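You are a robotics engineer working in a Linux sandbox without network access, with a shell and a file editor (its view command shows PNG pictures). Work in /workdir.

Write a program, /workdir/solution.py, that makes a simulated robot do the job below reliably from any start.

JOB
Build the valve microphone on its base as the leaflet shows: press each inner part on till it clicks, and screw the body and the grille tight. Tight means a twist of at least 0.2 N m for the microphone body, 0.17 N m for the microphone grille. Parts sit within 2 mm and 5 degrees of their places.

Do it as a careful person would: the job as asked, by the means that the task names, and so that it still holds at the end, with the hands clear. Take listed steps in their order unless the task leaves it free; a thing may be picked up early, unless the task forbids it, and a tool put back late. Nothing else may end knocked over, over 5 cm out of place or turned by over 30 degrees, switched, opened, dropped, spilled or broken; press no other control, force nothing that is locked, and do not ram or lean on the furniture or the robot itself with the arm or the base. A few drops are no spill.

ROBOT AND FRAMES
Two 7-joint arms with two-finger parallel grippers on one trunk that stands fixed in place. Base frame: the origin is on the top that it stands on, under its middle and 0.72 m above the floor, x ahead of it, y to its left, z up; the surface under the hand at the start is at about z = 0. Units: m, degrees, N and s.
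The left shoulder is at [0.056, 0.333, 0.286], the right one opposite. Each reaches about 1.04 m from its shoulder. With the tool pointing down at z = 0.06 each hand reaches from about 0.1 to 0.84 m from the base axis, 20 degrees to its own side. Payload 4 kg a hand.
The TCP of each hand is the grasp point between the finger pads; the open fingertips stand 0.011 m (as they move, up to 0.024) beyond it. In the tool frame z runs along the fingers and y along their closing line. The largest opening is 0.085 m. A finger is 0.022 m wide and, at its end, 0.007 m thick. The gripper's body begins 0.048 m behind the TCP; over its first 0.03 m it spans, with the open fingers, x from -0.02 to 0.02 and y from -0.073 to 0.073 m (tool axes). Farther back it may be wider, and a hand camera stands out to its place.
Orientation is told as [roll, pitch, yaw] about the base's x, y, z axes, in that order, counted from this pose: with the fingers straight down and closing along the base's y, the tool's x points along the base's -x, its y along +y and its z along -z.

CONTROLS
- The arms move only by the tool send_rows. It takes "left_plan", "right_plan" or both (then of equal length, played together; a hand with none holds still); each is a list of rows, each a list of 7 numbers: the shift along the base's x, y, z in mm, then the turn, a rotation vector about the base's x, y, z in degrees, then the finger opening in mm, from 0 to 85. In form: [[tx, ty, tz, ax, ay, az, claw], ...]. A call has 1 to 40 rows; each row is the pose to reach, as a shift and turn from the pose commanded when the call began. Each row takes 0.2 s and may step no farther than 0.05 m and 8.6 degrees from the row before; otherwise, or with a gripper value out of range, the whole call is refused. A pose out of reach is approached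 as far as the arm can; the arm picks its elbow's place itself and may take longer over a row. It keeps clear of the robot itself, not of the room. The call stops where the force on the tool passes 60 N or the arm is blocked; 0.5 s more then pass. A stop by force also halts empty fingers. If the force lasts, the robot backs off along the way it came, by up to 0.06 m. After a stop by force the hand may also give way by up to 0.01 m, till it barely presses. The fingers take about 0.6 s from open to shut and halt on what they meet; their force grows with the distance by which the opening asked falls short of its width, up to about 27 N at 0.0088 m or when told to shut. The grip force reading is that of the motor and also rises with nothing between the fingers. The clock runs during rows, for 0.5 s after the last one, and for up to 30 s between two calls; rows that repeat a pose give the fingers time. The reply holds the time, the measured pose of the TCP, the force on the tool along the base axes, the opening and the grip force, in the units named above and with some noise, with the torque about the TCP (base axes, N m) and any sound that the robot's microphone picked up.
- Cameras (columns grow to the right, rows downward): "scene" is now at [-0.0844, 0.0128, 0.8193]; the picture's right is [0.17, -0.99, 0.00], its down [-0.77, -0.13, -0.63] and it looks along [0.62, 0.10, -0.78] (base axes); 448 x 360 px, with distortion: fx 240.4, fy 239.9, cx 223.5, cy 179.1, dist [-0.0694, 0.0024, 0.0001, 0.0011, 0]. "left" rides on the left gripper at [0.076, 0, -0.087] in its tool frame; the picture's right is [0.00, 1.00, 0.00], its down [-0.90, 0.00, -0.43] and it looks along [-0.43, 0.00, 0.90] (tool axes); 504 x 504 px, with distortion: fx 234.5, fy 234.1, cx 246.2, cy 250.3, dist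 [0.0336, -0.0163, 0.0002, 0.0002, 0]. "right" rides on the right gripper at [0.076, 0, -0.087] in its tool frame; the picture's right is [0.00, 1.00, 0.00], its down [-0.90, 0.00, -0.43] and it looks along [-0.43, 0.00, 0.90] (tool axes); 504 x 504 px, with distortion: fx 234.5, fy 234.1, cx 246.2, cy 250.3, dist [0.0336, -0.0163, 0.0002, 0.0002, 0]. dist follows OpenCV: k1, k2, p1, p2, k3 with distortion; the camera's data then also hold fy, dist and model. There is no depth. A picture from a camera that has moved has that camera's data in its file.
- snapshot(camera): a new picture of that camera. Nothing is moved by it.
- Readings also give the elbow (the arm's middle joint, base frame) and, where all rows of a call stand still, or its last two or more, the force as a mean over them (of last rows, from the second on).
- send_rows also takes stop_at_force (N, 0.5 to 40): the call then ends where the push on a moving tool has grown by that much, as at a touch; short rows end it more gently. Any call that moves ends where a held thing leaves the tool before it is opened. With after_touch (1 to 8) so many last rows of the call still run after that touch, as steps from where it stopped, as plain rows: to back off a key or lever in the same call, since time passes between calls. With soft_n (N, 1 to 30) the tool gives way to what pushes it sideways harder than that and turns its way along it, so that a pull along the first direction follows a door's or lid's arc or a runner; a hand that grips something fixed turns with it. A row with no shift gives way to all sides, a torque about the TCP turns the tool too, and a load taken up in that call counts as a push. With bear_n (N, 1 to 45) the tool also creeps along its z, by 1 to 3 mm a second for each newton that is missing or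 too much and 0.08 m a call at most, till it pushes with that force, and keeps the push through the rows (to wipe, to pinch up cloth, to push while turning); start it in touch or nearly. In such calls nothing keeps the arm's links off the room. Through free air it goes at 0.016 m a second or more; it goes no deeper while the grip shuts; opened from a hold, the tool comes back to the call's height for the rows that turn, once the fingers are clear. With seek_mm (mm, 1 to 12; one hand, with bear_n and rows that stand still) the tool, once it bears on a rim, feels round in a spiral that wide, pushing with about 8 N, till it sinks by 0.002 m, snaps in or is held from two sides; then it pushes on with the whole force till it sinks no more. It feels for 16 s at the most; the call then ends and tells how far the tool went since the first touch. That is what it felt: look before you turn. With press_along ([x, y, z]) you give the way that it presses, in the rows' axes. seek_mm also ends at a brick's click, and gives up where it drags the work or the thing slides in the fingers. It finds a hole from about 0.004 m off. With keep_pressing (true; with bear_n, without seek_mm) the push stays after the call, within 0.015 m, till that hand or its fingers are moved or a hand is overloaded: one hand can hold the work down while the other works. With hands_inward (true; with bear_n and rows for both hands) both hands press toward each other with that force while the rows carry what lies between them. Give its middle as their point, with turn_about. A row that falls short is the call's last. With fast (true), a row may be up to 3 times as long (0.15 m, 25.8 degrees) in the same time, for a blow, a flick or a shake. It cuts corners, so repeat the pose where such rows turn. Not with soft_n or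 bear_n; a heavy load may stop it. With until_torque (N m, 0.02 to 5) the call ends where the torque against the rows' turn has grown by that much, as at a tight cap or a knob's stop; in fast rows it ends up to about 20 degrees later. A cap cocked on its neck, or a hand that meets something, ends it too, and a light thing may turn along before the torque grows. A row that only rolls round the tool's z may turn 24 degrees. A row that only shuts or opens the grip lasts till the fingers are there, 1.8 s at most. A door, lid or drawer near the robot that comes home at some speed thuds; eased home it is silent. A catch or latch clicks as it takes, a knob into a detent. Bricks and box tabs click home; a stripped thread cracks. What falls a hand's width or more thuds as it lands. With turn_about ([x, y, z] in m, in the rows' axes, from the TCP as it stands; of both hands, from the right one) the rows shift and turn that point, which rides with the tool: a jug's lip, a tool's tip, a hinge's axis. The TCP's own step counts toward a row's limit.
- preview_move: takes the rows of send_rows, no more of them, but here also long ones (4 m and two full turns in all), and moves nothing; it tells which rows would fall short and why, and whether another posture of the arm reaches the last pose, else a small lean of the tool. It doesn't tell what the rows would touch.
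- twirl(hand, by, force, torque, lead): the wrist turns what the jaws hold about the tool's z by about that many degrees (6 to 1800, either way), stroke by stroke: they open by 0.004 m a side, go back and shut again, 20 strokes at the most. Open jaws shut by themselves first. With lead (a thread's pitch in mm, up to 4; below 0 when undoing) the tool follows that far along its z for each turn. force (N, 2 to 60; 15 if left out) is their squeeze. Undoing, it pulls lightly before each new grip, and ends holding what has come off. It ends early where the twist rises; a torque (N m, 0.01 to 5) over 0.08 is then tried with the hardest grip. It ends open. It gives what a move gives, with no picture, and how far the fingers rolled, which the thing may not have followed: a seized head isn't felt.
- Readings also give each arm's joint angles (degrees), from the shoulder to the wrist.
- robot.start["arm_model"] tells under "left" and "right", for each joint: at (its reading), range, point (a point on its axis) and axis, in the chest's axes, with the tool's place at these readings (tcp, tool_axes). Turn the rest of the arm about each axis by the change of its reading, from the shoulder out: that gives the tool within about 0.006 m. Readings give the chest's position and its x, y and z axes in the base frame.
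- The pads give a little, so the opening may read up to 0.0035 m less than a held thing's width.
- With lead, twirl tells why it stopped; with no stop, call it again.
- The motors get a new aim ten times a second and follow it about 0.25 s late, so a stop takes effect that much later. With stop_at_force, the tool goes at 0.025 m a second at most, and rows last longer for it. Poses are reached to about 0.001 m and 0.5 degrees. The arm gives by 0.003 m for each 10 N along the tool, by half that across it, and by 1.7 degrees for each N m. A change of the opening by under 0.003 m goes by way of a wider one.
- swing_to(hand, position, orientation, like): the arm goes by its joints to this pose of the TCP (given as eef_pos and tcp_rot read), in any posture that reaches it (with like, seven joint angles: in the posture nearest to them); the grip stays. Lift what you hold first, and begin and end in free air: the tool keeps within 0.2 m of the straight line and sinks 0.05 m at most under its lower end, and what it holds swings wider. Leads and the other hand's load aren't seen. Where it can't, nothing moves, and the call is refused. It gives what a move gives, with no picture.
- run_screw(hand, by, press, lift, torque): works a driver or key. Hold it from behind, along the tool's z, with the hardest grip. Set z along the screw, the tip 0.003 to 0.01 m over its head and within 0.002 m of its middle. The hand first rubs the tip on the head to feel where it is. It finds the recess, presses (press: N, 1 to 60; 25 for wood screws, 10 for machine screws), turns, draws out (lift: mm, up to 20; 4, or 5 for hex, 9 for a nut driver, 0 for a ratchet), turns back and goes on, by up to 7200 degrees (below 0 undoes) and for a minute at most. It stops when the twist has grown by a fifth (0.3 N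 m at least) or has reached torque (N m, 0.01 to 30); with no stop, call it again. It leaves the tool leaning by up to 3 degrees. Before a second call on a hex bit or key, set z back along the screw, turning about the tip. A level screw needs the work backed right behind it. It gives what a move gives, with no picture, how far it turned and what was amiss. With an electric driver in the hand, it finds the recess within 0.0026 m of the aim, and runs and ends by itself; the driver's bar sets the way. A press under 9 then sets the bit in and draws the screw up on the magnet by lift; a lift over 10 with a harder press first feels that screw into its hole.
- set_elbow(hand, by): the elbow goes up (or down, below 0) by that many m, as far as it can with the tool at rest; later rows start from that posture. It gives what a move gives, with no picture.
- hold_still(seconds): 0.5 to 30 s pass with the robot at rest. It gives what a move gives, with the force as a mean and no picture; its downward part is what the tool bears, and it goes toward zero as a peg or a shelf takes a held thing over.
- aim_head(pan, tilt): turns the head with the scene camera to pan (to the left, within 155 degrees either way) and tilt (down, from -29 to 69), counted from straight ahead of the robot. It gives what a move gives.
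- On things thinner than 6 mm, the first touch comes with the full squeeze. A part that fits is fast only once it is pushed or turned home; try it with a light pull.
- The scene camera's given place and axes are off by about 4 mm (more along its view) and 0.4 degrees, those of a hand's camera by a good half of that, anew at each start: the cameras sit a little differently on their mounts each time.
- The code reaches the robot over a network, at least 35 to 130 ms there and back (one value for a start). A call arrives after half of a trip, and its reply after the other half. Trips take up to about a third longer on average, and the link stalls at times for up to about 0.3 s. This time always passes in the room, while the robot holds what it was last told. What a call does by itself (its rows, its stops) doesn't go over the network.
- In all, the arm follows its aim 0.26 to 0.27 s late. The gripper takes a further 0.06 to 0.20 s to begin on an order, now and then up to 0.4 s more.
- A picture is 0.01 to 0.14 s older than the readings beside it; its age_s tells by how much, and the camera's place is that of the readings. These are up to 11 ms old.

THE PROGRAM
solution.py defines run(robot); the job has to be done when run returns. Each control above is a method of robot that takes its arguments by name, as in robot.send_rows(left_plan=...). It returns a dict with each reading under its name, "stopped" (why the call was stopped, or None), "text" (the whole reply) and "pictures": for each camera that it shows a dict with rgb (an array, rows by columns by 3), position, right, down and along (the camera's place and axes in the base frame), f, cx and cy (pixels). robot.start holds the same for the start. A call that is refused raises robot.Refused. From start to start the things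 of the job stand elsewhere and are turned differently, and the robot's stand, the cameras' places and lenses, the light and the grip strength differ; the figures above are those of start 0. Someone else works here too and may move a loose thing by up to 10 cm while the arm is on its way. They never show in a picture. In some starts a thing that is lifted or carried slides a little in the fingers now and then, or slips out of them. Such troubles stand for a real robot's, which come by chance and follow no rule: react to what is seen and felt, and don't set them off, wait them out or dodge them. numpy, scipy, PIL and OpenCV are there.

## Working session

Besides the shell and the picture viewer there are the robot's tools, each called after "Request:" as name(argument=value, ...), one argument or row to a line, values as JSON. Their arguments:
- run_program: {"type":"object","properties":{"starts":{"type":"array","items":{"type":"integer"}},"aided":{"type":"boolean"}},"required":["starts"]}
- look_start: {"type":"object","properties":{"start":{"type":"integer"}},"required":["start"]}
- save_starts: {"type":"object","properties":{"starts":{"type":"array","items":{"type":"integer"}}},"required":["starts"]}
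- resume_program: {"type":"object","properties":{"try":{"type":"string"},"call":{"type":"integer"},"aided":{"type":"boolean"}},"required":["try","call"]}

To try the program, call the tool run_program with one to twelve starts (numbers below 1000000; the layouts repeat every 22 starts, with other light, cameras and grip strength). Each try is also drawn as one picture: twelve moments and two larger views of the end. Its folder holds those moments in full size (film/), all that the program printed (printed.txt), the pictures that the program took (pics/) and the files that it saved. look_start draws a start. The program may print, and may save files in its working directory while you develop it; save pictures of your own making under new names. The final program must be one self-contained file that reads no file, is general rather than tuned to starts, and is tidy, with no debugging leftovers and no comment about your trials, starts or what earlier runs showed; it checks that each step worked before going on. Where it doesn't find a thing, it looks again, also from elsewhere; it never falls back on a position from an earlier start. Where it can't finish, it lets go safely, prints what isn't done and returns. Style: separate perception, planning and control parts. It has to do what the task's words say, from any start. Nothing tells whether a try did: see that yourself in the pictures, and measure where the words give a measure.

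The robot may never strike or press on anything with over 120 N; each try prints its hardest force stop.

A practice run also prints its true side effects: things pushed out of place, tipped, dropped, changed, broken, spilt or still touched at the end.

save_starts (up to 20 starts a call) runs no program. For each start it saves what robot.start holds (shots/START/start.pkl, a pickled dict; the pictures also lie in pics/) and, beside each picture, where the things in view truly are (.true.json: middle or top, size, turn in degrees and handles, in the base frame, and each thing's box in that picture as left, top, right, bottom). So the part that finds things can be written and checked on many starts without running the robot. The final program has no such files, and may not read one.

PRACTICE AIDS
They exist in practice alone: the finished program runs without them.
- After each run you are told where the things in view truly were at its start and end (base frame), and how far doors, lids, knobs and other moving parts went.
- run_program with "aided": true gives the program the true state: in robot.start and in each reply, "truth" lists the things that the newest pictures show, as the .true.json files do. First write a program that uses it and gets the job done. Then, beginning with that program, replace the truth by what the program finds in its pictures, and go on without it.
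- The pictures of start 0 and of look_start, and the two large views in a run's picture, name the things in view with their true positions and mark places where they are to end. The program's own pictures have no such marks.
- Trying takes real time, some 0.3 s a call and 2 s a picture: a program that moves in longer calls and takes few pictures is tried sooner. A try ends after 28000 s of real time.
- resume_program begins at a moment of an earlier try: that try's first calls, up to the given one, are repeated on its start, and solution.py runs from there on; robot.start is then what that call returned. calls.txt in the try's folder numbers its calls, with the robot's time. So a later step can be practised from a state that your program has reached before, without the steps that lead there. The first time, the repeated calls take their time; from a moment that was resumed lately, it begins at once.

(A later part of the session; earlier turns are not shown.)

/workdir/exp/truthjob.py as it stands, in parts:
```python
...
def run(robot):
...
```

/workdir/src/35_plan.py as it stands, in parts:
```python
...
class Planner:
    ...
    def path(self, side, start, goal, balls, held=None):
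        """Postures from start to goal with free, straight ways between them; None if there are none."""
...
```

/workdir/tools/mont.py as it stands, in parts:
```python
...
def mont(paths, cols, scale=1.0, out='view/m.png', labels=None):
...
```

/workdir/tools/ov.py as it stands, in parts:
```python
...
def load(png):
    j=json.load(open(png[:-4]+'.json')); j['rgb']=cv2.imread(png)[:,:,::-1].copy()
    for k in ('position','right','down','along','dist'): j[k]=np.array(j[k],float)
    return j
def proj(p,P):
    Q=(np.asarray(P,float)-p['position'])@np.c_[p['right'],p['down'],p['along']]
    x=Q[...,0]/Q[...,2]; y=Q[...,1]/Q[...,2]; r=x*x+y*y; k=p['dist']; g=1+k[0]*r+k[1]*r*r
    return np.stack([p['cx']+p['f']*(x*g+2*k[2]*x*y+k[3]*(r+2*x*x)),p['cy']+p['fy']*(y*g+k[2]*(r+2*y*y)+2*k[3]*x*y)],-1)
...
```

Request:
run_program(
  starts=[66,68,69,70,71,73,75,79,82,83,84,86],
  aided=true,
)

```text
start 66: the program ran to its end; ended at 63 s after 30 calls; force stops 0; side effects: vmic transformer is still touched; picture: runs/012_start66/film.png
truly, at the start (base frame, m): microphone base middle [0.583, 0.27, 0.018], turned -2.0 degrees; output transformer middle [0.829, 0.319, 0.017], turned -167.0 degrees; round circuit board middle [0.77, 0.173, 0.01], turned 152.0 degrees; microphone valve middle [1.013, 0.03, 0.027], turned -152.0 degrees; valve damper middle [0.595, 0.018, 0.008], turned 131.0 degrees; microphone body middle [0.399, 0.328, 0.057], turned -36.0 degrees; capsule mount middle [0.338, 0.236, 0.011], turned 136.0 degrees; microphone capsule middle [0.341, 0.127, 0.033], turned 45.0 degrees; microphone grille middle [0.367, 0.054, 0.046], turned -142.0 degrees; microphone shell board middle [0.342, 0.122, 0.01], turned -176.0 degrees
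truly, at the end (base frame, m): microphone base middle [0.583, 0.27, 0.018], turned -2.0 degrees; output transformer middle [0.691, 0.418, 0.045], turned -165.0 degrees; round circuit board middle [0.77, 0.173, 0.01], turned 152.0 degrees; microphone valve middle [1.013, 0.03, 0.027], turned -152.0 degrees; valve damper middle [0.595, 0.018, 0.008], turned 131.0 degrees; microphone body middle [0.399, 0.328, 0.057], turned -36.0 degrees; capsule mount middle [0.338, 0.236, 0.011], turned 136.0 degrees; microphone capsule middle [0.341, 0.127, 0.033], turned 45.0 degrees; microphone grille middle [0.367, 0.054, 0.046], turned -142.0 degrees; microphone insides board middle [0.94, 0.13, 0.009], turned 180.0 degrees
MISHAP the output transformer did not touch the table
FAILED Mishap('the output transformer did not touch the table')

start 68: the program ran to its end; ended at 236 s after 126 calls; force stops 0; side effects: none; picture: runs/012_start68/film.png
truly, at the start (base frame, m): microphone base middle [0.575, -0.097, 0.018], turned -174.0 degrees; output transformer middle [0.457, -0.514, 0.017], turned 119.0 degrees; round circuit board middle [0.453, -0.415, 0.019], turned -72.0 degrees; microphone valve middle [0.456, -0.25, 0.027], turned -173.0 degrees; valve damper middle [0.386, -0.416, 0.012], turned -110.0 degrees; microphone body middle [0.349, 0.029, 0.057], turned 134.0 degrees; capsule mount middle [0.46, 0.152, 0.02], turned -11.0 degrees; microphone capsule middle [0.341, 0.255, 0.024], turned 56.0 degrees; microphone grille middle [0.595, 0.158, 0.037], turned -87.0 degrees; microphone insides board middle [0.48, -0.39, 0.009], turned 90.0 degrees; microphone shell board middle [0.48, 0.23, 0.01], turned 90.0 degrees; microphone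 leaflet middle [0.178, -0.045, 0.133], turned 86.0 degrees
truly, at the end (base frame, m): microphone base middle [0.575, -0.097, 0.018], turned -174.0 degrees; round circuit board middle [0.575, -0.097, 0.062], turned -30.0 degrees; microphone valve middle [0.575, -0.097, 0.091], turned -149.0 degrees; valve damper middle [0.386, -0.416, 0.012], turned -110.0 degrees; microphone body middle [0.349, 0.029, 0.057], turned 134.0 degrees; capsule mount middle [0.46, 0.152, 0.02], turned -11.0 degrees; microphone capsule middle [0.341, 0.255, 0.024], turned 56.0 degrees; microphone grille middle [0.595, 0.158, 0.037], turned -87.0 degrees
output transformer bottom 0.0003 top 0.0002
round circuit board bottom 0.0005 top 0.0003
microphone valve bottom 0.0002 top -0.0004

start 69: the program ran to its end; ended at 139 s after 62 calls; force stops 0; side effects: none; picture: runs/012_start69/film.png
truly, at the start (base frame, m): microphone base middle [0.189, 0.127, 0.018], turned 25.0 degrees; round circuit board middle [0.311, 0.526, 0.01], turned 38.0 degrees; microphone valve middle [0.177, 0.315, 0.036], turned -105.0 degrees; valve damper middle [0.13, 0.272, 0.008], turned 161.0 degrees; microphone body middle [0.297, -0.253, 0.066], turned 39.0 degrees; capsule mount middle [0.076, -0.237, 0.011], turned 46.0 degrees; microphone capsule middle [0.143, -0.347, 0.024], turned 100.0 degrees; microphone grille middle [0.224, -0.037, 0.037], turned 171.0 degrees; microphone leaflet middle [0.547, 0.13, 0.133], turned -95.0 degrees; microphone shell board middle [0.213, -0.226, 0.01], turned -89.0 degrees; microphone insides board middle [0.22, 0.39, 0.009], turned -90.0 degrees
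truly, at the end (base frame, m): microphone base middle [0.193, 0.189, 0.018], turned 19.0 degrees; round circuit board middle [0.311, 0.526, 0.01], turned 38.0 degrees; microphone valve middle [0.177, 0.315, 0.036], turned -105.0 degrees; valve damper middle [0.13, 0.272, 0.008], turned 161.0 degrees; microphone body middle [0.297, -0.253, 0.066], turned 39.0 degrees; capsule mount middle [0.076, -0.237, 0.011], turned 46.0 degrees; microphone capsule middle [0.143, -0.347, 0.024], turned 100.0 degrees; microphone grille middle [0.224, -0.037, 0.037], turned 171.0 degrees

start 70: the program ran to its end; ended at 128 s after 61 calls; force stops 0; side effects: none; picture: runs/012_start70/film.png
truly, at the start (base frame, m): microphone base middle [0.509, -0.021, 0.018], turned 67.0 degrees; output transformer middle [0.276, -0.249, 0.02], turned -29.0 degrees; round circuit board middle [0.12, -0.141, 0.014], turned 47.0 degrees; microphone valve middle [0.331, -0.225, 0.027], turned -24.0 degrees; valve damper middle [0.402, 0.086, 0.008], turned -63.0 degrees; microphone body middle [0.684, 0.264, 0.066], turned -41.0 degrees; capsule mount middle [0.699, 0.182, 0.02], turned -58.0 degrees; microphone capsule middle [0.461, 0.201, 0.024], turned -28.0 degrees; microphone grille middle [0.538, 0.165, 0.037], turned 148.0 degrees; microphone leaflet middle [0.224, 0.207, 0.133], turned 44.0 degrees; microphone insides board middle [0.239, -0.15, 0.009], turned 44.0 degrees; microphone shell board middle [0.692, 0.263, 0.01], turned 27.0 degrees
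truly, at the end (base frame, m): microphone base middle [0.509, -0.021, 0.018], turned 67.0 degrees; output transformer middle [0.276, -0.249, 0.02], turned -29.0 degrees; round circuit board middle [0.12, -0.141, 0.014], turned 47.0 degrees; microphone valve middle [0.331, -0.225, 0.027], turned -24.0 degrees; valve damper middle [0.402, 0.086, 0.008], turned -63.0 degrees; microphone body middle [0.684, 0.264, 0.066], turned -41.0 degrees; capsule mount middle [0.699, 0.182, 0.02], turned -58.0 degrees; microphone capsule middle [0.461, 0.201, 0.024], turned -28.0 degrees; microphone grille middle [0.538, 0.165, 0.037], turned 148.0 degrees

start 71: the program ran to its end; ended at 301 s after 168 calls; force stops 0; side effects: none; picture: runs/012_start71/film.png
truly, at the start (base frame, m): microphone base middle [0.473, 0.116, 0.018], turned 177.0 degrees; output transformer middle [0.272, -0.142, 0.026], turned -62.0 degrees; round circuit board middle [0.371, 0.005, 0.01], turned 123.0 degrees; microphone valve middle [0.298, 0.079, 0.027], turned -143.0 degrees; valve damper middle [0.482, -0.206, 0.008], turned 127.0 degrees; microphone body middle [0.8, 0.233, 0.057], turned -20.0 degrees; capsule mount middle [0.794, 0.377, 0.015], turned 31.0 degrees; microphone capsule middle [0.675, 0.129, 0.024], turned 92.0 degrees; microphone grille middle [0.627, 0.204, 0.037], turned 66.0 degrees; microphone leaflet middle [0.279, 0.283, 0.133], turned 51.0 degrees; microphone insides board middle [0.246, -0.147, 0.009], turned 37.0 degrees; microphone shell board middle [0.703, 0.324, 0.01], turned 47.0 degrees
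truly, at the end (base frame, m): microphone base middle [0.473, 0.116, 0.018], turned 177.0 degrees; output transformer middle [0.473, 0.116, 0.042], turned -30.0 degrees; round circuit board middle [0.473, 0.116, 0.062], turned 135.0 degrees; microphone valve middle [0.473, 0.116, 0.091], turned -119.0 degrees; valve damper middle [0.473, 0.116, 0.114], turned 165.0 degrees; microphone body middle [0.8, 0.233, 0.057], turned -20.0 degrees; capsule mount middle [0.794, 0.377, 0.015], turned 31.0 degrees; microphone capsule middle [0.675, 0.129, 0.024], turned 92.0 degrees; microphone grille middle [0.627, 0.204, 0.037], turned 66.0 degrees; microphone shell board middle [0.703, 0.324, 0.01], turned 47.0 degrees
output transformer bottom 0.0003 top 0.0003
round circuit board bottom 0.0006 top 0.0005
microphone valve bottom 0.0001 top -0.0004
valve damper bottom -0.0002 top -0.0001
MISHAP the fingers did not close on the microphone body
MISHAP the fingers did not close on the microphone body
MISHAP the fingers did not close on the microphone body
FAILED Mishap('the fingers did not close on the microphone body')

start 73: the program ran to its end; ended at 221 s after 117 calls; force stops 0; side effects: none; picture: runs/012_start73/film.png
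truly, at the start (base frame, m): microphone base middle [0.164, -0.138, 0.018], turned -88.0 degrees; output transformer middle [0.189, 0.021, 0.017], turned 146.0 degrees; round circuit board middle [0.329, 0.265, 0.01], turned 169.0 degrees; microphone valve middle [0.166, 0.283, 0.027], turned -19.0 degrees; valve damper middle [0.115, 0.059, 0.008], turned 46.0 degrees; microphone body middle [0.384, -0.434, 0.026], turned 90.0 degrees; capsule mount middle [0.291, -0.315, 0.011], turned 54.0 degrees; microphone capsule middle [0.192, -0.322, 0.024], turned 148.0 degrees; microphone grille middle [0.305, -0.062, 0.037], turned 143.0 degrees; microphone leaflet middle [0.504, -0.035, 0.133], turned -103.0 degrees; microphone shell board middle [0.22, -0.43, 0.01], turned -90.0 degrees; microphone insides board middle [0.22, 0.19, 0.009], turned -90.0 degrees
truly, at the end (base frame, m): microphone base middle [0.164, -0.138, 0.018], turned -88.0 degrees; round circuit board middle [0.164, -0.138, 0.062], turned 120.0 degrees; microphone valve middle [0.166, 0.283, 0.027], turned -19.0 degrees; valve damper middle [0.115, 0.059, 0.008], turned 46.0 degrees; microphone body middle [0.384, -0.434, 0.026], turned 90.0 degrees; capsule mount middle [0.291, -0.315, 0.011], turned 54.0 degrees; microphone capsule middle [0.192, -0.322, 0.024], turned 148.0 degrees; microphone grille middle [0.305, -0.062, 0.037], turned 143.0 degrees; microphone insides board middle [0.22, 0.19, 0.009], turned -90.0 degrees; microphone leaflet middle [0.504, -0.035, 0.133], turned -103.0 degrees
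output transformer bottom -0.0002 top 0.0003
round circuit board bottom 0.0007 top 0.0005
MISHAP the fingers met something on their way to the microphone valve
MISHAP the fingers met something on their way to the microphone valve
MISHAP the fingers met something on their way to the microphone valve
FAILED Mishap('the fingers met something on their way to the microphone valve')

start 75: the program ran to its end; ended at 188 s after 95 calls; force stops 0; side effects: none; picture: runs/012_start75/film.png
truly, at the start (base frame, m): microphone base middle [0.605, 0.202, 0.018], turned -176.0 degrees; output transformer middle [0.657, 0.06, 0.017], turned -62.0 degrees; round circuit board middle [0.728, 0.342, 0.01], turned -112.0 degrees; microphone valve middle [0.724, 0.089, 0.01], turned -92.0 degrees; valve damper middle [0.825, 0.275, 0.008], turned 179.0 degrees; microphone body middle [0.438, 0.114, 0.057], turned -156.0 degrees; capsule mount middle [0.365, 0.034, 0.011], turned -77.0 degrees; microphone capsule middle [0.525, 0.094, 0.024], turned -149.0 degrees; microphone grille middle [0.482, 0.012, 0.037], turned -66.0 degrees; microphone leaflet middle [0.564, -0.17, 0.133], turned -172.0 degrees; microphone shell board middle [0.254, 0.208, 0.01], turned 167.0 degrees
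truly, at the end (base frame, m): microphone base middle [0.605, 0.202, 0.018], turned -176.0 degrees; output transformer middle [0.605, 0.202, 0.042], turned -45.0 degrees; round circuit board middle [0.605, 0.202, 0.062], turned -119.0 degrees; microphone valve middle [0.724, 0.089, 0.01], turned -92.0 degrees; valve damper middle [0.825, 0.275, 0.008], turned 179.0 degrees; microphone body middle [0.438, 0.114, 0.057], turned -156.0 degrees; capsule mount middle [0.365, 0.034, 0.011], turned -77.0 degrees; microphone capsule middle [0.525, 0.094, 0.024], turned -149.0 degrees; microphone grille middle [0.482, 0.012, 0.037], turned -66.0 degrees
output transformer bottom -0.0001 top 0.0001
round circuit board bottom 0.0005 top 0.0004

start 79: the program ran to its end; ended at 396 s after 174 calls; force stops 0; side effects: none; picture: runs/012_start79/film.png
truly, at the start (base frame, m): microphone base middle [0.244, 0.001, 0.018], turned -87.0 degrees; output transformer middle [0.217, 0.146, 0.017], turned 173.0 degrees; round circuit board middle [0.085, 0.144, 0.01], turned 141.0 degrees; microphone valve middle [0.113, -0.049, 0.027], turned 94.0 degrees; valve damper middle [0.225, 0.242, 0.017], turned 147.0 degrees; microphone body middle [0.202, -0.149, 0.057], turned 65.0 degrees; capsule mount middle [0.312, -0.28, 0.015], turned 6.0 degrees; microphone capsule middle [0.224, -0.34, 0.033], turned -116.0 degrees; microphone grille middle [0.299, -0.406, 0.046], turned 20.0 degrees; microphone leaflet middle [0.498, 0.061, 0.133], turned -103.0 degrees; microphone shell board middle [0.231, -0.361, 0.01], turned -74.0 degrees; microphone insides board middle [0.218, 0.318, 0.009], turned -92.0 degrees
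truly, at the end (base frame, m): microphone base middle [0.244, 0.001, 0.018], turned -86.0 degrees; valve damper middle [0.244, 0.001, 0.114], turned 150.0 degrees; microphone body middle [0.244, 0.001, 0.082], turned 80.0 degrees; capsule mount middle [0.312, -0.28, 0.015], turned 6.0 degrees; microphone capsule middle [0.224, -0.34, 0.033], turned -116.0 degrees; microphone grille middle [0.299, -0.406, 0.046], turned 20.0 degrees
output transformer bottom 0.0000 top 0.0000
round circuit board bottom 0.0005 top 0.0004
microphone valve bottom 0.0001 top -0.0003
valve damper bottom 0.0002 top 0.0000
microphone body bottom -0.0002 top 0.0001

start 82: the program ran to its end; ended at 135 s after 56 calls; force stops 0; side effects: none; picture: runs/012_start82/film.png
truly, at the start (base frame, m): microphone base middle [0.469, 0.028, 0.018], turned 139.0 degrees; output transformer middle [0.157, -0.081, 0.015], turned -140.0 degrees; round circuit board middle [0.297, 0.021, 0.01], turned 11.0 degrees; microphone valve middle [0.355, -0.181, 0.027], turned -73.0 degrees; valve damper middle [0.353, -0.029, 0.008], turned -24.0 degrees; microphone body middle [0.589, 0.102, 0.057], turned -21.0 degrees; capsule mount middle [0.736, 0.12, 0.011], turned -122.0 degrees; microphone capsule middle [0.617, 0.03, 0.024], turned 47.0 degrees; microphone grille middle [0.522, 0.172, 0.037], turned 19.0 degrees; microphone leaflet middle [0.218, 0.192, 0.133], turned 46.0 degrees; microphone shell board middle [0.643, 0.269, 0.01], turned 53.0 degrees; microphone insides board middle [0.202, -0.196, 0.009], turned 42.0 degrees
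truly, at the end (base frame, m): microphone base middle [0.469, 0.028, 0.018], turned 139.0 degrees; output transformer middle [0.157, -0.081, 0.015], turned -140.0 degrees; round circuit board middle [0.297, 0.021, 0.01], turned 11.0 degrees; microphone valve middle [0.355, -0.181, 0.027], turned -73.0 degrees; valve damper middle [0.353, -0.029, 0.008], turned -24.0 degrees; microphone body middle [0.589, 0.102, 0.057], turned -21.0 degrees; capsule mount middle [0.736, 0.12, 0.011], turned -122.0 degrees; microphone capsule middle [0.617, 0.03, 0.024], turned 47.0 degrees; microphone grille middle [0.522, 0.172, 0.037], turned 19.0 degrees

start 83: the program ran to its end; ended at 263 s after 144 calls; force stops 0; side effects: vmic damper is still touched; picture: runs/012_start83/film.png
truly, at the start (base frame, m): microphone base middle [0.589, 0.246, 0.018], turned 10.0 degrees; output transformer middle [0.916, 0.182, 0.026], turned -14.0 degrees; round circuit board middle [0.483, -0.007, 0.01], turned -108.0 degrees; microphone valve middle [0.74, 0.29, 0.027], turned 41.0 degrees; valve damper middle [0.824, 0.257, 0.008], turned 168.0 degrees; microphone body middle [0.218, -0.036, 0.026], turned -175.0 degrees; capsule mount middle [0.145, 0.221, 0.017], turned 128.0 degrees; microphone capsule middle [0.324, 0.052, 0.024], turned -115.0 degrees; microphone grille middle [0.411, 0.092, 0.037], turned -28.0 degrees; microphone leaflet middle [0.508, -0.181, 0.133], turned -170.0 degrees; microphone shell board middle [0.21, 0.129, 0.01], turned -180.0 degrees
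truly, at the end (base frame, m): microphone base middle [0.589, 0.246, 0.018], turned 10.0 degrees; output transformer middle [0.589, 0.246, 0.042], turned -105.0 degrees; round circuit board middle [0.589, 0.246, 0.062], turned -75.0 degrees; microphone valve middle [0.589, 0.246, 0.091], turned 45.0 degrees; valve damper middle [0.689, 0.418, 0.038], turned 90.0 degrees; microphone body middle [0.218, -0.036, 0.026], turned -175.0 degrees; capsule mount middle [0.145, 0.221, 0.017], turned 128.0 degrees; microphone capsule middle [0.324, 0.052, 0.024], turned -115.0 degrees; microphone grille middle [0.411, 0.092, 0.037], turned -28.0 degrees; microphone insides board middle [0.884, 0.125, 0.009], turned -177.0 degrees
output transformer bottom 0.0002 top 0.0001
round circuit board bottom 0.0006 top 0.0007
microphone valve bottom -0.0006 top -0.0004
MISHAP the valve damper did not touch the table
FAILED Mishap('the valve damper did not touch the table')

start 84: the program ran to its end; ended at 161 s after 84 calls; force stops 0; side effects: none; picture: runs/012_start84/film.png
truly, at the start (base frame, m): microphone base middle [0.41, 0.228, 0.018], turned -17.0 degrees; output transformer middle [0.727, 0.246, 0.017], turned -4.0 degrees; round circuit board middle [0.88, 0.077, 0.01], turned 171.0 degrees; microphone valve middle [0.51, 0.023, 0.027], turned 92.0 degrees; valve damper middle [0.385, 0.081, 0.008], turned 150.0 degrees; microphone body middle [-0.018, 0.169, 0.057], turned 31.0 degrees; capsule mount middle [0.155, 0.254, 0.015], turned -54.0 degrees; microphone capsule middle [0.371, -0.002, 0.024], turned -151.0 degrees; microphone grille middle [0.295, 0.018, 0.037], turned 83.0 degrees; microphone leaflet middle [0.532, -0.194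, 0.133], turned 180.0 degrees; microphone shell board middle [0.128, 0.148, 0.01], turned -173.0 degrees
truly, at the end (base frame, m): microphone base middle [0.41, 0.228, 0.018], turned -17.0 degrees; output transformer middle [0.41, 0.228, 0.042], turned 0.0 degrees; round circuit board middle [0.686, 0.144, 0.022], turned 176.0 degrees; microphone valve middle [0.51, 0.023, 0.027], turned 92.0 degrees; valve damper middle [0.385, 0.081, 0.008], turned 150.0 degrees; microphone body middle [-0.018, 0.169, 0.057], turned 31.0 degrees; capsule mount middle [0.155, 0.254, 0.015], turned -54.0 degrees; microphone capsule middle [0.371, -0.002, 0.024], turned -151.0 degrees; microphone grille middle [0.295, 0.018, 0.037], turned 83.0 degrees; microphone insides board middle [0.727, 0.126, 0.009], turned 174.0 degrees; microphone leaflet middle [0.532, -0.194, 0.133], turned 180.0 degrees
output transformer bottom 0.0002 top 0.0003
MISHAP the fingers did not close on the round circuit board
FAILED Mishap('the fingers did not close on the round circuit board')

start 86: the program ran to its end; ended at 141 s after 58 calls; force stops 0; side effects: none; picture: runs/012_start86/film.png
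truly, at the start (base frame, m): microphone base middle [0.468, 0.063, 0.018], turned 25.0 degrees; output transformer middle [0.642, 0.124, 0.02], turned -13.0 degrees; round circuit board middle [0.891, 0.027, 0.01], turned 51.0 degrees; microphone valve middle [0.57, 0.257, 0.027], turned 21.0 degrees; valve damper middle [0.731, 0.06, 0.017], turned 146.0 degrees; microphone body middle [0.239, 0.305, 0.026], turned 159.0 degrees; capsule mount middle [0.238, 0.089, 0.011], turned -139.0 degrees; microphone capsule middle [0.312, 0.067, 0.024], turned 20.0 degrees; microphone grille middle [0.172, 0.011, 0.037], turned -72.0 degrees; microphone leaflet middle [0.495, -0.173, 0.133], turned 177.0 degrees; microphone shell board middle [0.126, 0.138, 0.01], turned -180.0 degrees; microphone insides board middle [0.74, 0.13, 0.009], turned 180.0 degrees
truly, at the end (base frame, m): microphone base middle [0.468, 0.063, 0.018], turned 25.0 degrees; output transformer middle [0.642, 0.124, 0.02], turned -13.0 degrees; round circuit board middle [0.891, 0.027, 0.01], turned 51.0 degrees; microphone valve middle [0.57, 0.257, 0.027], turned 21.0 degrees; valve damper middle [0.731, 0.06, 0.017], turned 146.0 degrees; microphone body middle [0.239, 0.305, 0.026], turned 159.0 degrees; capsule mount middle [0.238, 0.089, 0.011], turned -139.0 degrees; microphone capsule middle [0.312, 0.067, 0.024], turned 20.0 degrees; microphone grille middle [0.172, 0.011, 0.037], turned -72.0 degrees
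```

```bash
cd /workdir; grep -B8 -m1 MISHAP runs/012_start71/log.txt | cut -c1-250; echo; grep -B9 -m1 MISHAP runs/012_start73/log.txt | cut -c1-290; python - <<'E'
import pickle
for s,n in ((69,'microphone base'),):
    last=None
    for sh in pickle.load(open(f'runs/012_start{s}/shots.pkl','rb')):
        c=[t['centre'] for t in sh['truth'] if t['name']==n]
        if c and c!=last: print(s,sh['call'],sh['tag'],c); last=c
E
grep -h -E "out of reach|blocked|short|overload|self|robot" runs/012*/log.txt | grep -v set_elbow | cut -c1-300 | head
```

```text
129 snapshot left pre microphone body
130 t=221.2  l 2x[0.2,1.3,3.0,-0.1,-0.1,0.3,76.0]  p=[0.7768,0.2415,0.1469] r=[-0.1,14.9,160.2] F=[-0.1,0.8,0.5] M=[0.01,0.02,0.02] o=0.0758 q=[15,55,26,52,-29,63,28] 
131 snapshot left near microphone body
132 t=224.5  l 13x[10.2,-3.8,-43.9,0.0,0.0,0.0,76.0] {'stop_at_force': 3.0} p=[0.7862,0.2374,0.1039] r=[-0.1,14.9,160.2] F=[0.1,0.3,-0.9] M=[-0.03,-0.03,-0.01] o=0.0758 q=[15,59,25,52,-29,59,28] 
133 t=227.3  l 11x[9.9,-3.0,-36.9,0.0,0.0,0.0,76.0] {'stop_at_force': 3.0} p=[0.7968,0.2337,0.0679] r=[0.0,14.8,160.2] F=[-0.2,0.4,0.6] M=[-0.01,-0.06,0.04] o=0.0758 q=[14,63,24,50,-30,57,28] 
134 t=228.9  l 3x[0.0,0.0,0.0,0.0,0.0,0.0,42.0]  p=[0.7968,0.2342,0.0682] r=[-0.1,14.8,160.2] F=[0.0,0.8,1.3] M=[0.02,-0.01,-0.01] o=0.0564 q=[14,63,24,50,-30,57,28] 
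135 t=230.5  l 3x[0.0,0.0,0.0,0.0,0.0,0.0,76.0]  p=[0.7967,0.2339,0.0679] r=[-0.1,14.8,160.2] F=[0.5,-0.4,2.9] M=[0.03,0.05,0.0] o=0.076 q=[14,63,24,50,-30,57,28] 
136 t=231.7  l 3x[-20.0,7.6,76.3,-0.2,-0.2,-0.2,76.0]  p=[0.7764,0.2409,0.1434] r=[-0.1,15.2,160.2] F=[-0.2,-0.2,-0.3] M=[0.01,0.01,0.01] o=0.076 q=[15,55,24,53,-27,62,27] 
# MISHAP the fingers did not close on the microphone body

81 snapshot left look microphone valve
82 t=165.9  l 5x[-24.4,14.6,-56.9,2.2,4.3,4.7,45.0]  p=[0.2049,0.2687,0.1011] r=[-0.4,-29.9,161.1] F=[0.2,0.0,-0.8] M=[-0.03,-0.01,-0.01] o=0.0451 q=[11,28,-14,130,5,52,-10] 
83 snapshot left pre microphone valve
84 t=167.0  l 2x[-9.2,4.1,-18.8,-0.3,0.2,0.1,45.0]  p=[0.1964,0.2734,0.0826] r=[0.3,-30.3,160.8] F=[0.2,-0.2,0.3] M=[0.01,0.0,-0.04] o=0.0451 q=[10,31,-13,132,6,48,-9] 
85 snapshot left near microphone valve
86 t=169.7  l 10x[-16.6,4.8,-29.3,0.0,0.0,0.0,45.0] {'stop_at_force': 3.0} p=[0.1793,0.2775,0.0527] r=[0.3,-30.3,160.7] F=[0.0,0.0,-0.2] M=[0.02,0.05,0.0] o=0.0451 q=[11,36,-13,136,8,39,-12] 
87 t=172.0  l 8x[-11.5,4.9,-21.4,0.0,0.0,0.0,45.0] {'stop_at_force': 3.0} p=[0.1695,0.2827,0.0332] r=[0.4,-30.2,160.8] F=[0.6,-0.1,0.7] M=[-0.02,-0.01,0.0] o=0.0451 q=[12,40,-11,139,10,33,-13] ['stopped in row 8 (left hand): the force on the tool changed by as much as was asked']
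88 t=173.1  l 3x[-1.7,-0.3,-1.9,0.0,0.0,0.0,45.0] {'stop_at_force': 3.0} p=[0.1696,0.2826,0.0332] r=[0.3,-30.2,160.8] F=[1.3,-0.2,1.0] M=[0.01,0.03,0.03] o=0.0451 q=[12,40,-11,139,10,33,-13] ['stopped in row 2 (left hand): the force on the tool changed by as much as was asked']
89 t=174.3  l 3x[36.0,-13.2,67.4,0.2,-0.3,0.0,45.0]  p=[0.2048,0.2712,0.1012] r=[0.3,-30.1,160.8] F=[0.5,0.2,1.0] M=[-0.01,-0.01,0.0] o=0.0451 q=[9,28,-15,130,6,53,-9] 
# MISHAP the fingers met something on their way to the microphone valve
69 6 scene [[0.189, 0.127, 0.018]]
69 39 pre valve damper [[0.193, 0.189, 0.018]]
    arm = self.fetch(part)
    self.set_down(self.arms[grasp.side], grasp.spot)
    arm = self.fetch(part)
    if self.take(part, grasp):
    arm = self.fetch(part)
    if self.take(part, grasp):
    arm = self.fetch(part)
    self.set_down(self.arms[grasp.side], grasp.spot)
    arm = self.fetch(part)
    if self.take(part, grasp):
```

```bash
cd /workdir; cat > tools/data.py <<'E'
import pickle, glob, json, cv2, numpy as np, os
def shots(run):
    S=pickle.load(open(f'{run}/shots.pkl','rb'))
    files=sorted([f for f in glob.glob(f'{run}/pics/*.png') if not os.path.basename(f).startswith('000_')],key=lambda f:int(os.path.basename(f).split('_')[0]))
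    assert len(files)==len(S),(run,len(files),len(S))
    for s,f in zip(S,files):
        s['file']=f; s['run']=run; s['start']=int(run.split('start')[1])
    return S
def pic(s):
    p=dict(s['meta']); p['rgb']=cv2.imread(s['file'])[:,:,::-1].copy()
    for k in ('position','right','down','along','dist'): p[k]=np.array(p[k],float)
    return p
def all_shots(pat='runs/01[12]_*'):
    out=[]
    for r in sorted(glob.glob(pat)):
        if os.path.exists(r+'/shots.pkl'): out+=shots(r)
    return out
E
python - <<'E'
import sys; sys.path.insert(0,'tools')
from data import *; from mont import mont
S=all_shots(); print(len(S))
s=[x for x in shots('runs/012_start79')]
s=s[2:5]+s[5:8]+s[8:14]
mont([x['file'] for x in s],4,1.0,'view/m.png',[x['tag'] for x in s])
E
```

```text
443
```

View /workdir/view/m.png

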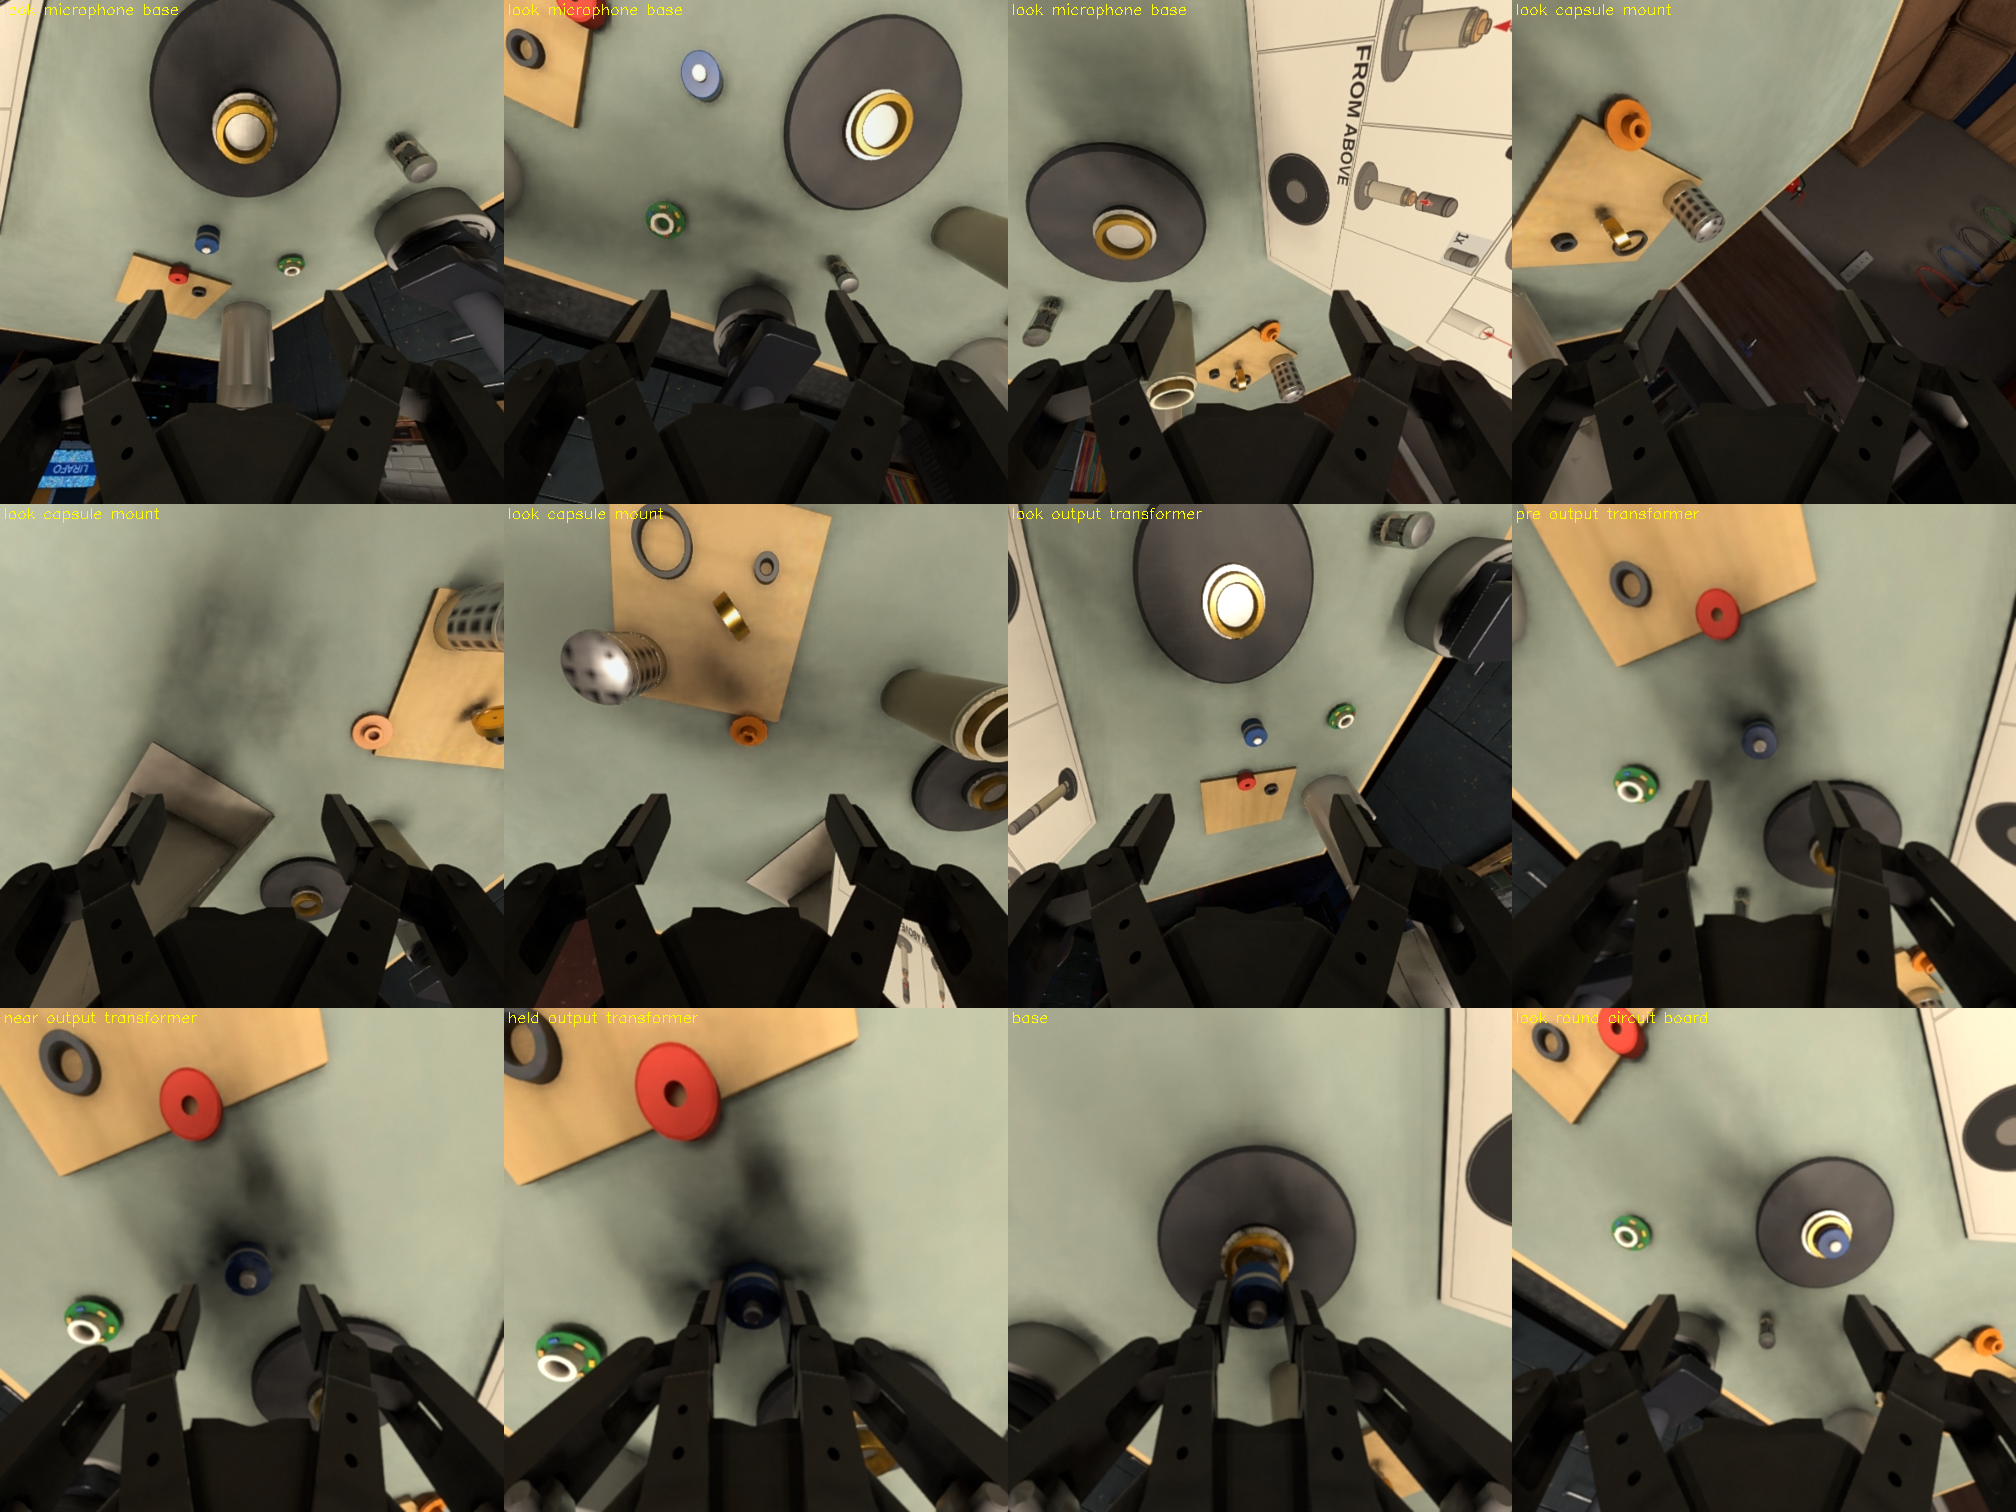

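```bash
cd /workdir; cat > tools/gallery.py <<'E'
import sys; sys.path.insert(0,'tools')
from data import *; from mont import mont; from ov import proj
import random
NAMES=['output transformer','round circuit board','microphone valve','valve damper','microphone body','capsule mount','microphone capsule','microphone grille']
def crop(s,name,size=200,span=None):
    p=pic(s); t=s['all_truth'][name]; c=np.array(t['centre']); uv=proj(p,c); d=(c-p['position'])@p['along']
    r=p['f']*(span or max(t['size'])*0.85)/d; M=np.array([[size/2/r,0,size/2-uv[0]*size/2/r],[0,size/2/r,size/2-uv[1]*size/2/r]])
    im=cv2.warpAffine(p['rgb'][:,:,::-1],M,(size,size),flags=cv2.INTER_CUBIC)
    return (255*(im/255.)**0.75).astype(np.uint8)
if __name__=='__main__':
    S=all_shots(); random.seed(1); ims=[];labs=[]
    for n in NAMES:
        for tag,k in (('look',5),('pre',3),('near',2)):
            c=[s for s in S if s['tag']==tag+' '+n]; random.shuffle(c)
            if tag=='look': c.sort(key=lambda s:s['all_truth'][n]['tilt']<3); c=c[:2]+c[-3:]
            c=(c*5)[:k]
            ims+=[crop(s,n) for s in c]; labs+=[f"{tag} {s['start']}" for s in c]
    mont(ims,10,1.0,'view/m.png',labs)
E
python tools/gallery.py
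```

```text
(no output)
```

View /workdir/view/m.png

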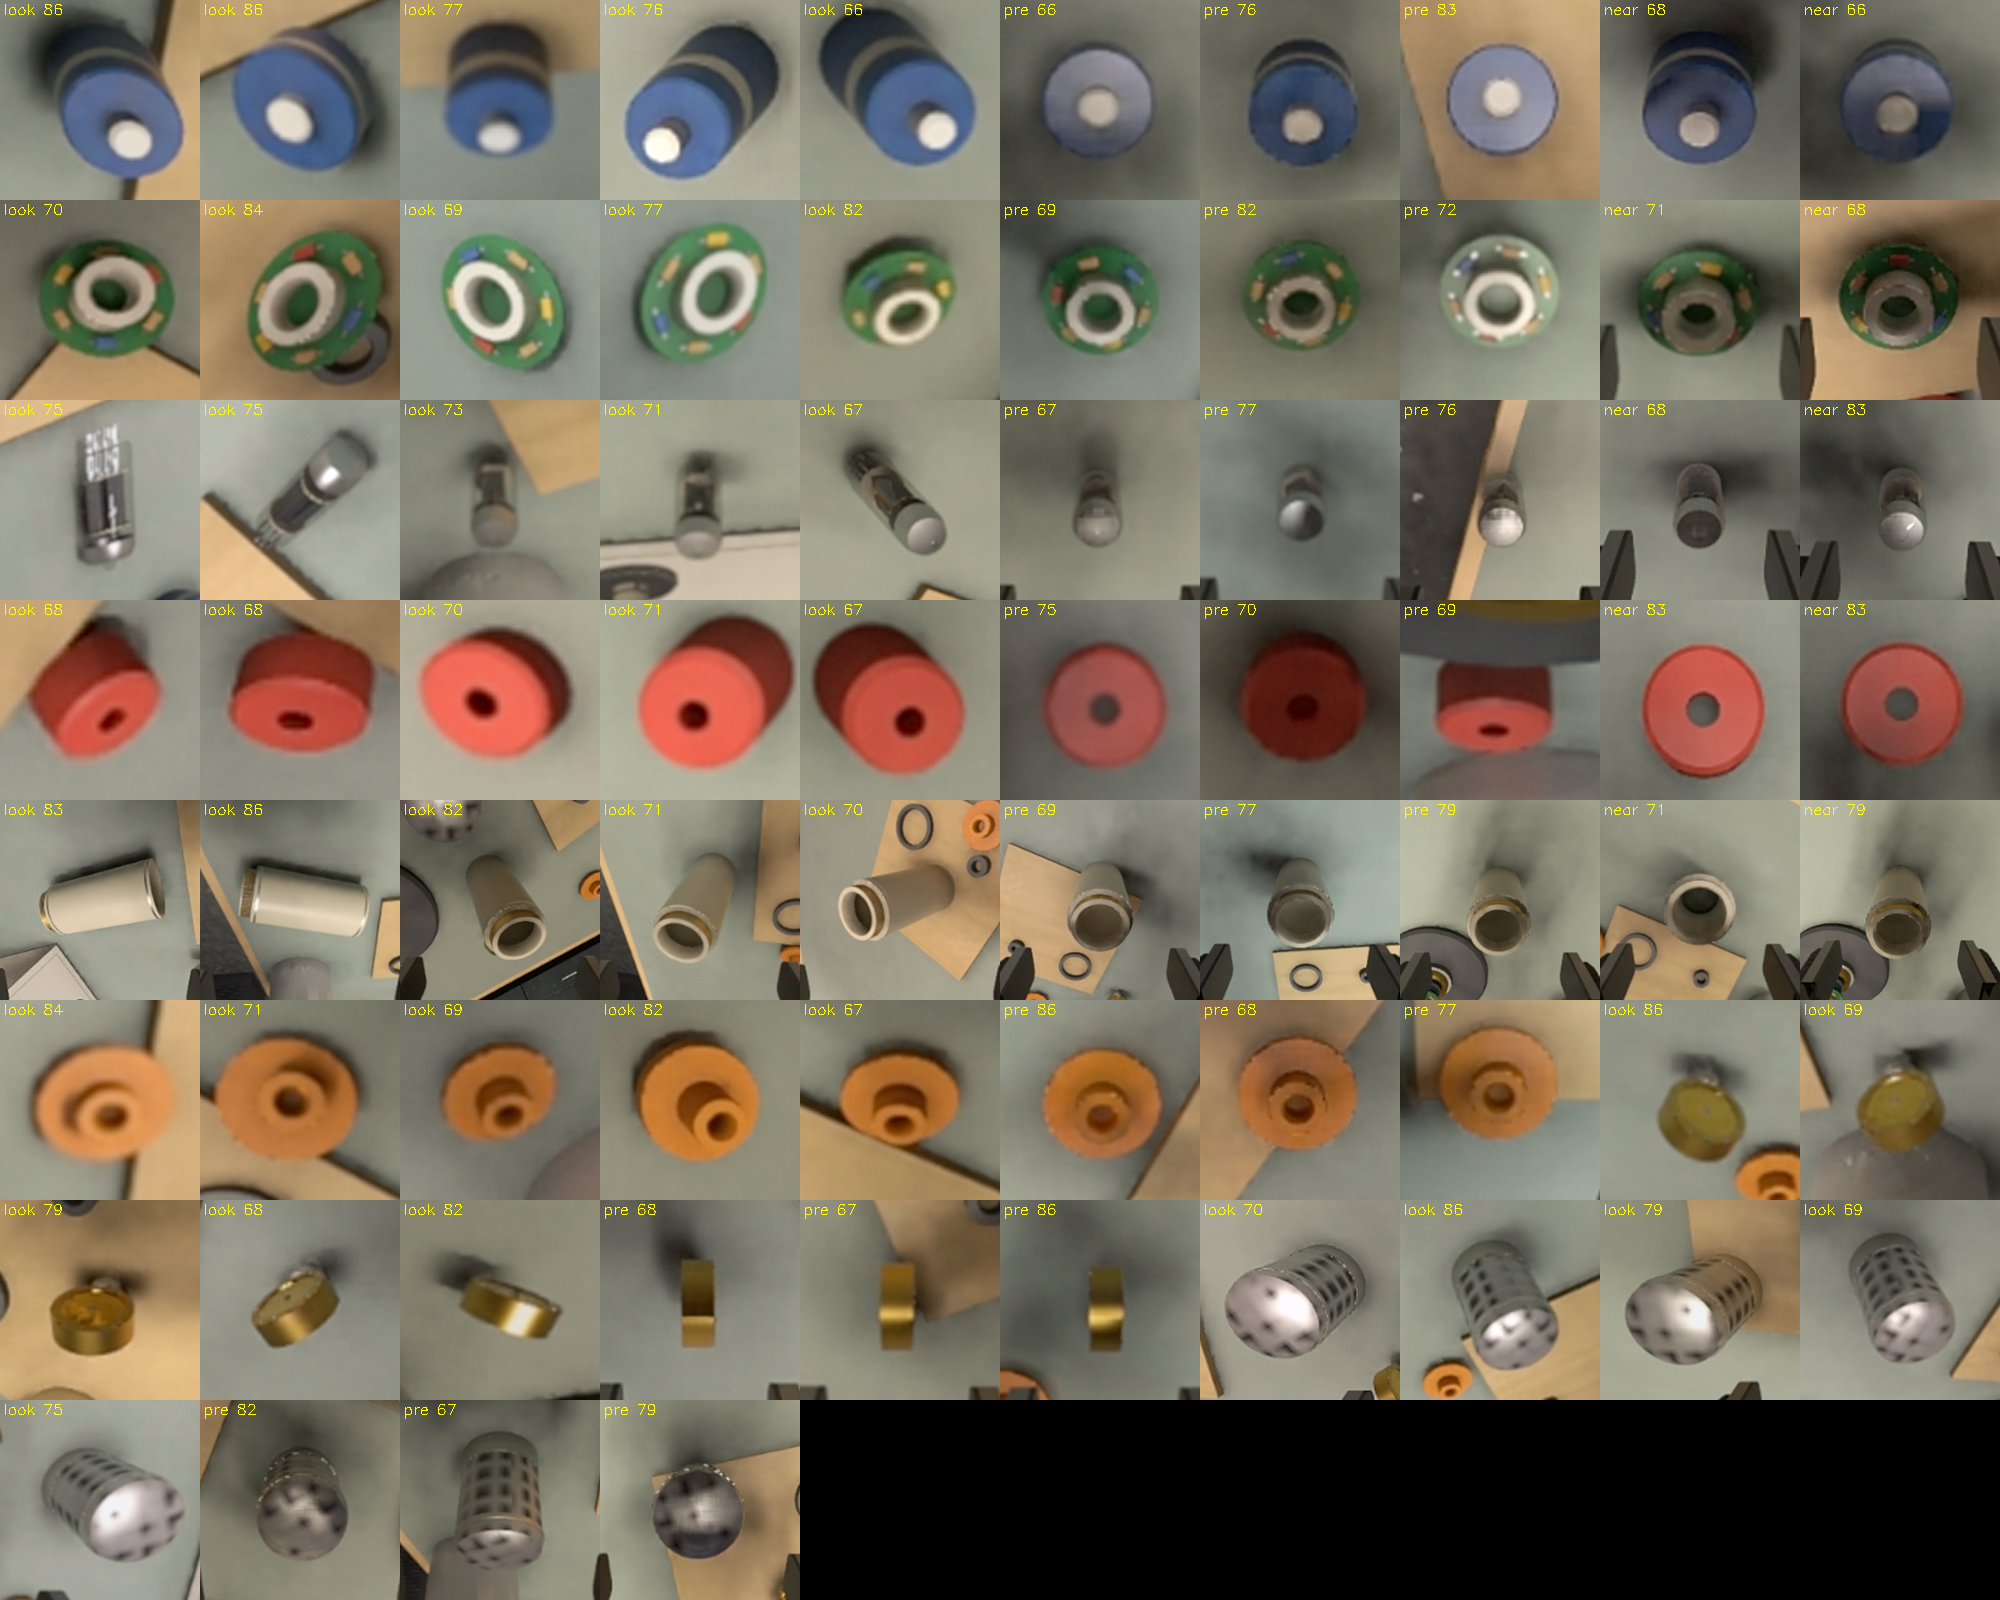

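```bash
cd /workdir; cat > exp/tabcol.py <<'E'
import sys,pickle; sys.path.insert(0,'tools')
from data import *; from ov import proj
S=all_shots(); out={}
rng=np.random.default_rng(0)
for s in S:
    p=pic(s); b=np.array(s['all_truth']['microphone base']['centre'])*[1,1,0]
    a=np.linspace(0,6.28,60); P=np.concatenate([b+r*np.c_[np.cos(a),np.sin(a),0*a] for r in (0.09,0.11,0.13)])
    ok=(P-p['position'])@p['along']>0.05; uv=proj(p,P[ok]).round().astype(int)
    H,W=p['rgb'].shape[:2]; ok=(uv[:,0]>=0)&(uv[:,0]<W)&(uv[:,1]>=0)&(uv[:,1]<(H if s['camera']=='scene' else 270))
    if ok.sum()<80: continue
    c=np.log(p['rgb'][uv[ok,1],uv[ok,0]]+8.); f=np.c_[np.exp(c.mean(1))-8,c[:,0]-c[:,1],c[:,2]-c[:,1]]
    out.setdefault((s['start'],s['camera']),[]).append(np.median(f,0))
for k,v in out.items():
    v=np.array(v); print(k,len(v),np.median(v,0).round(3),v.std(0).round(3),v[:,0].min().round(),v[:,0].max().round())
E
python exp/tabcol.py | awk 'NR%2==1'
```

```text
(66, 'scene') 3 [ 1.35119e+02  1.30000e-02 -1.51000e-01] [0.248 0.    0.001] 135.0 136.0
(67, 'left') 17 [ 1.24559e+02  7.00000e-03 -1.65000e-01] [1.0033e+01 0.0000e+00 2.0000e-03] 105.0 138.0
(72, 'left') 9 [ 1.3308e+02 -2.9000e-02 -1.4100e-01] [1.0746e+01 2.0000e-03 1.0000e-03] 104.0 145.0
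(76, 'left') 7 [ 1.36597e+02  1.30000e-02 -1.50000e-01] [1.2225e+01 1.0000e-03 2.0000e-03] 109.0 146.0
(77, 'right') 11 [ 1.21238e+02 -6.00000e-02 -9.10000e-02] [1.1002e+01 2.0000e-03 2.0000e-03] 99.0 140.0
(66, 'left') 3 [ 1.18764e+02 -8.00000e-03 -1.43000e-01] [1.0692e+01 1.0000e-03 2.0000e-03] 109.0 135.0
(68, 'right') 11 [ 1.29653e+02  0.00000e+00 -1.05000e-01] [8.541e+00 0.000e+00 1.000e-03] 113.0 142.0
(69, 'left') 8 [ 1.26979e+02 -5.60000e-02 -9.00000e-02] [1.531e+01 2.000e-03 2.000e-03] 94.0 146.0
(70, 'scene') 3 [ 1.37653e+02  6.00000e-03 -1.36000e-01] [4.623 0.    0.   ] 137.0 147.0
(70, 'left') 2 [ 1.2544e+02  2.1000e-02 -1.2700e-01] [0.729 0.    0.   ] 125.0 126.0
(71, 'left') 11 [ 1.30475e+02 -8.00000e-03 -1.58000e-01] [1.0357e+01 2.0000e-03 1.0000e-03] 107.0 146.0
(73, 'right') 3 [ 1.24333e+02  4.70000e-02 -1.81000e-01] [1.2762e+01 1.0000e-03 3.0000e-03] 103.0 134.0
(75, 'scene') 3 [ 1.5016e+02  1.2000e-02 -9.7000e-02] [0.841 0.    0.001] 149.0 151.0
(79, 'scene') 3 [ 1.6176e+02  1.3000e-02 -1.6700e-01] [0.837 0.002 0.   ] 162.0 163.0
(79, 'right') 10 [ 1.49723e+02 -2.00000e-03 -1.62000e-01] [2.138e+01 3.000e-03 4.000e-03] 97.0 180.0
(82, 'left') 8 [ 1.13793e+02  1.60000e-02 -1.89000e-01] [9.856e+00 2.000e-03 1.000e-03] 93.0 125.0
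(83, 'left') 7 [ 1.24805e+02 -1.30000e-02 -1.21000e-01] [1.1261e+01 2.0000e-03 1.0000e-03] 96.0 132.0
(84, 'left') 4 [123.479   0.     -0.138] [9.053e+00 0.000e+00 2.000e-03] 112.0 137.0
(86, 'left') 8 [ 1.27879e+02 -2.10000e-02 -1.25000e-01] [1.8731e+01 3.0000e-03 4.0000e-03] 98.0 162.0
```

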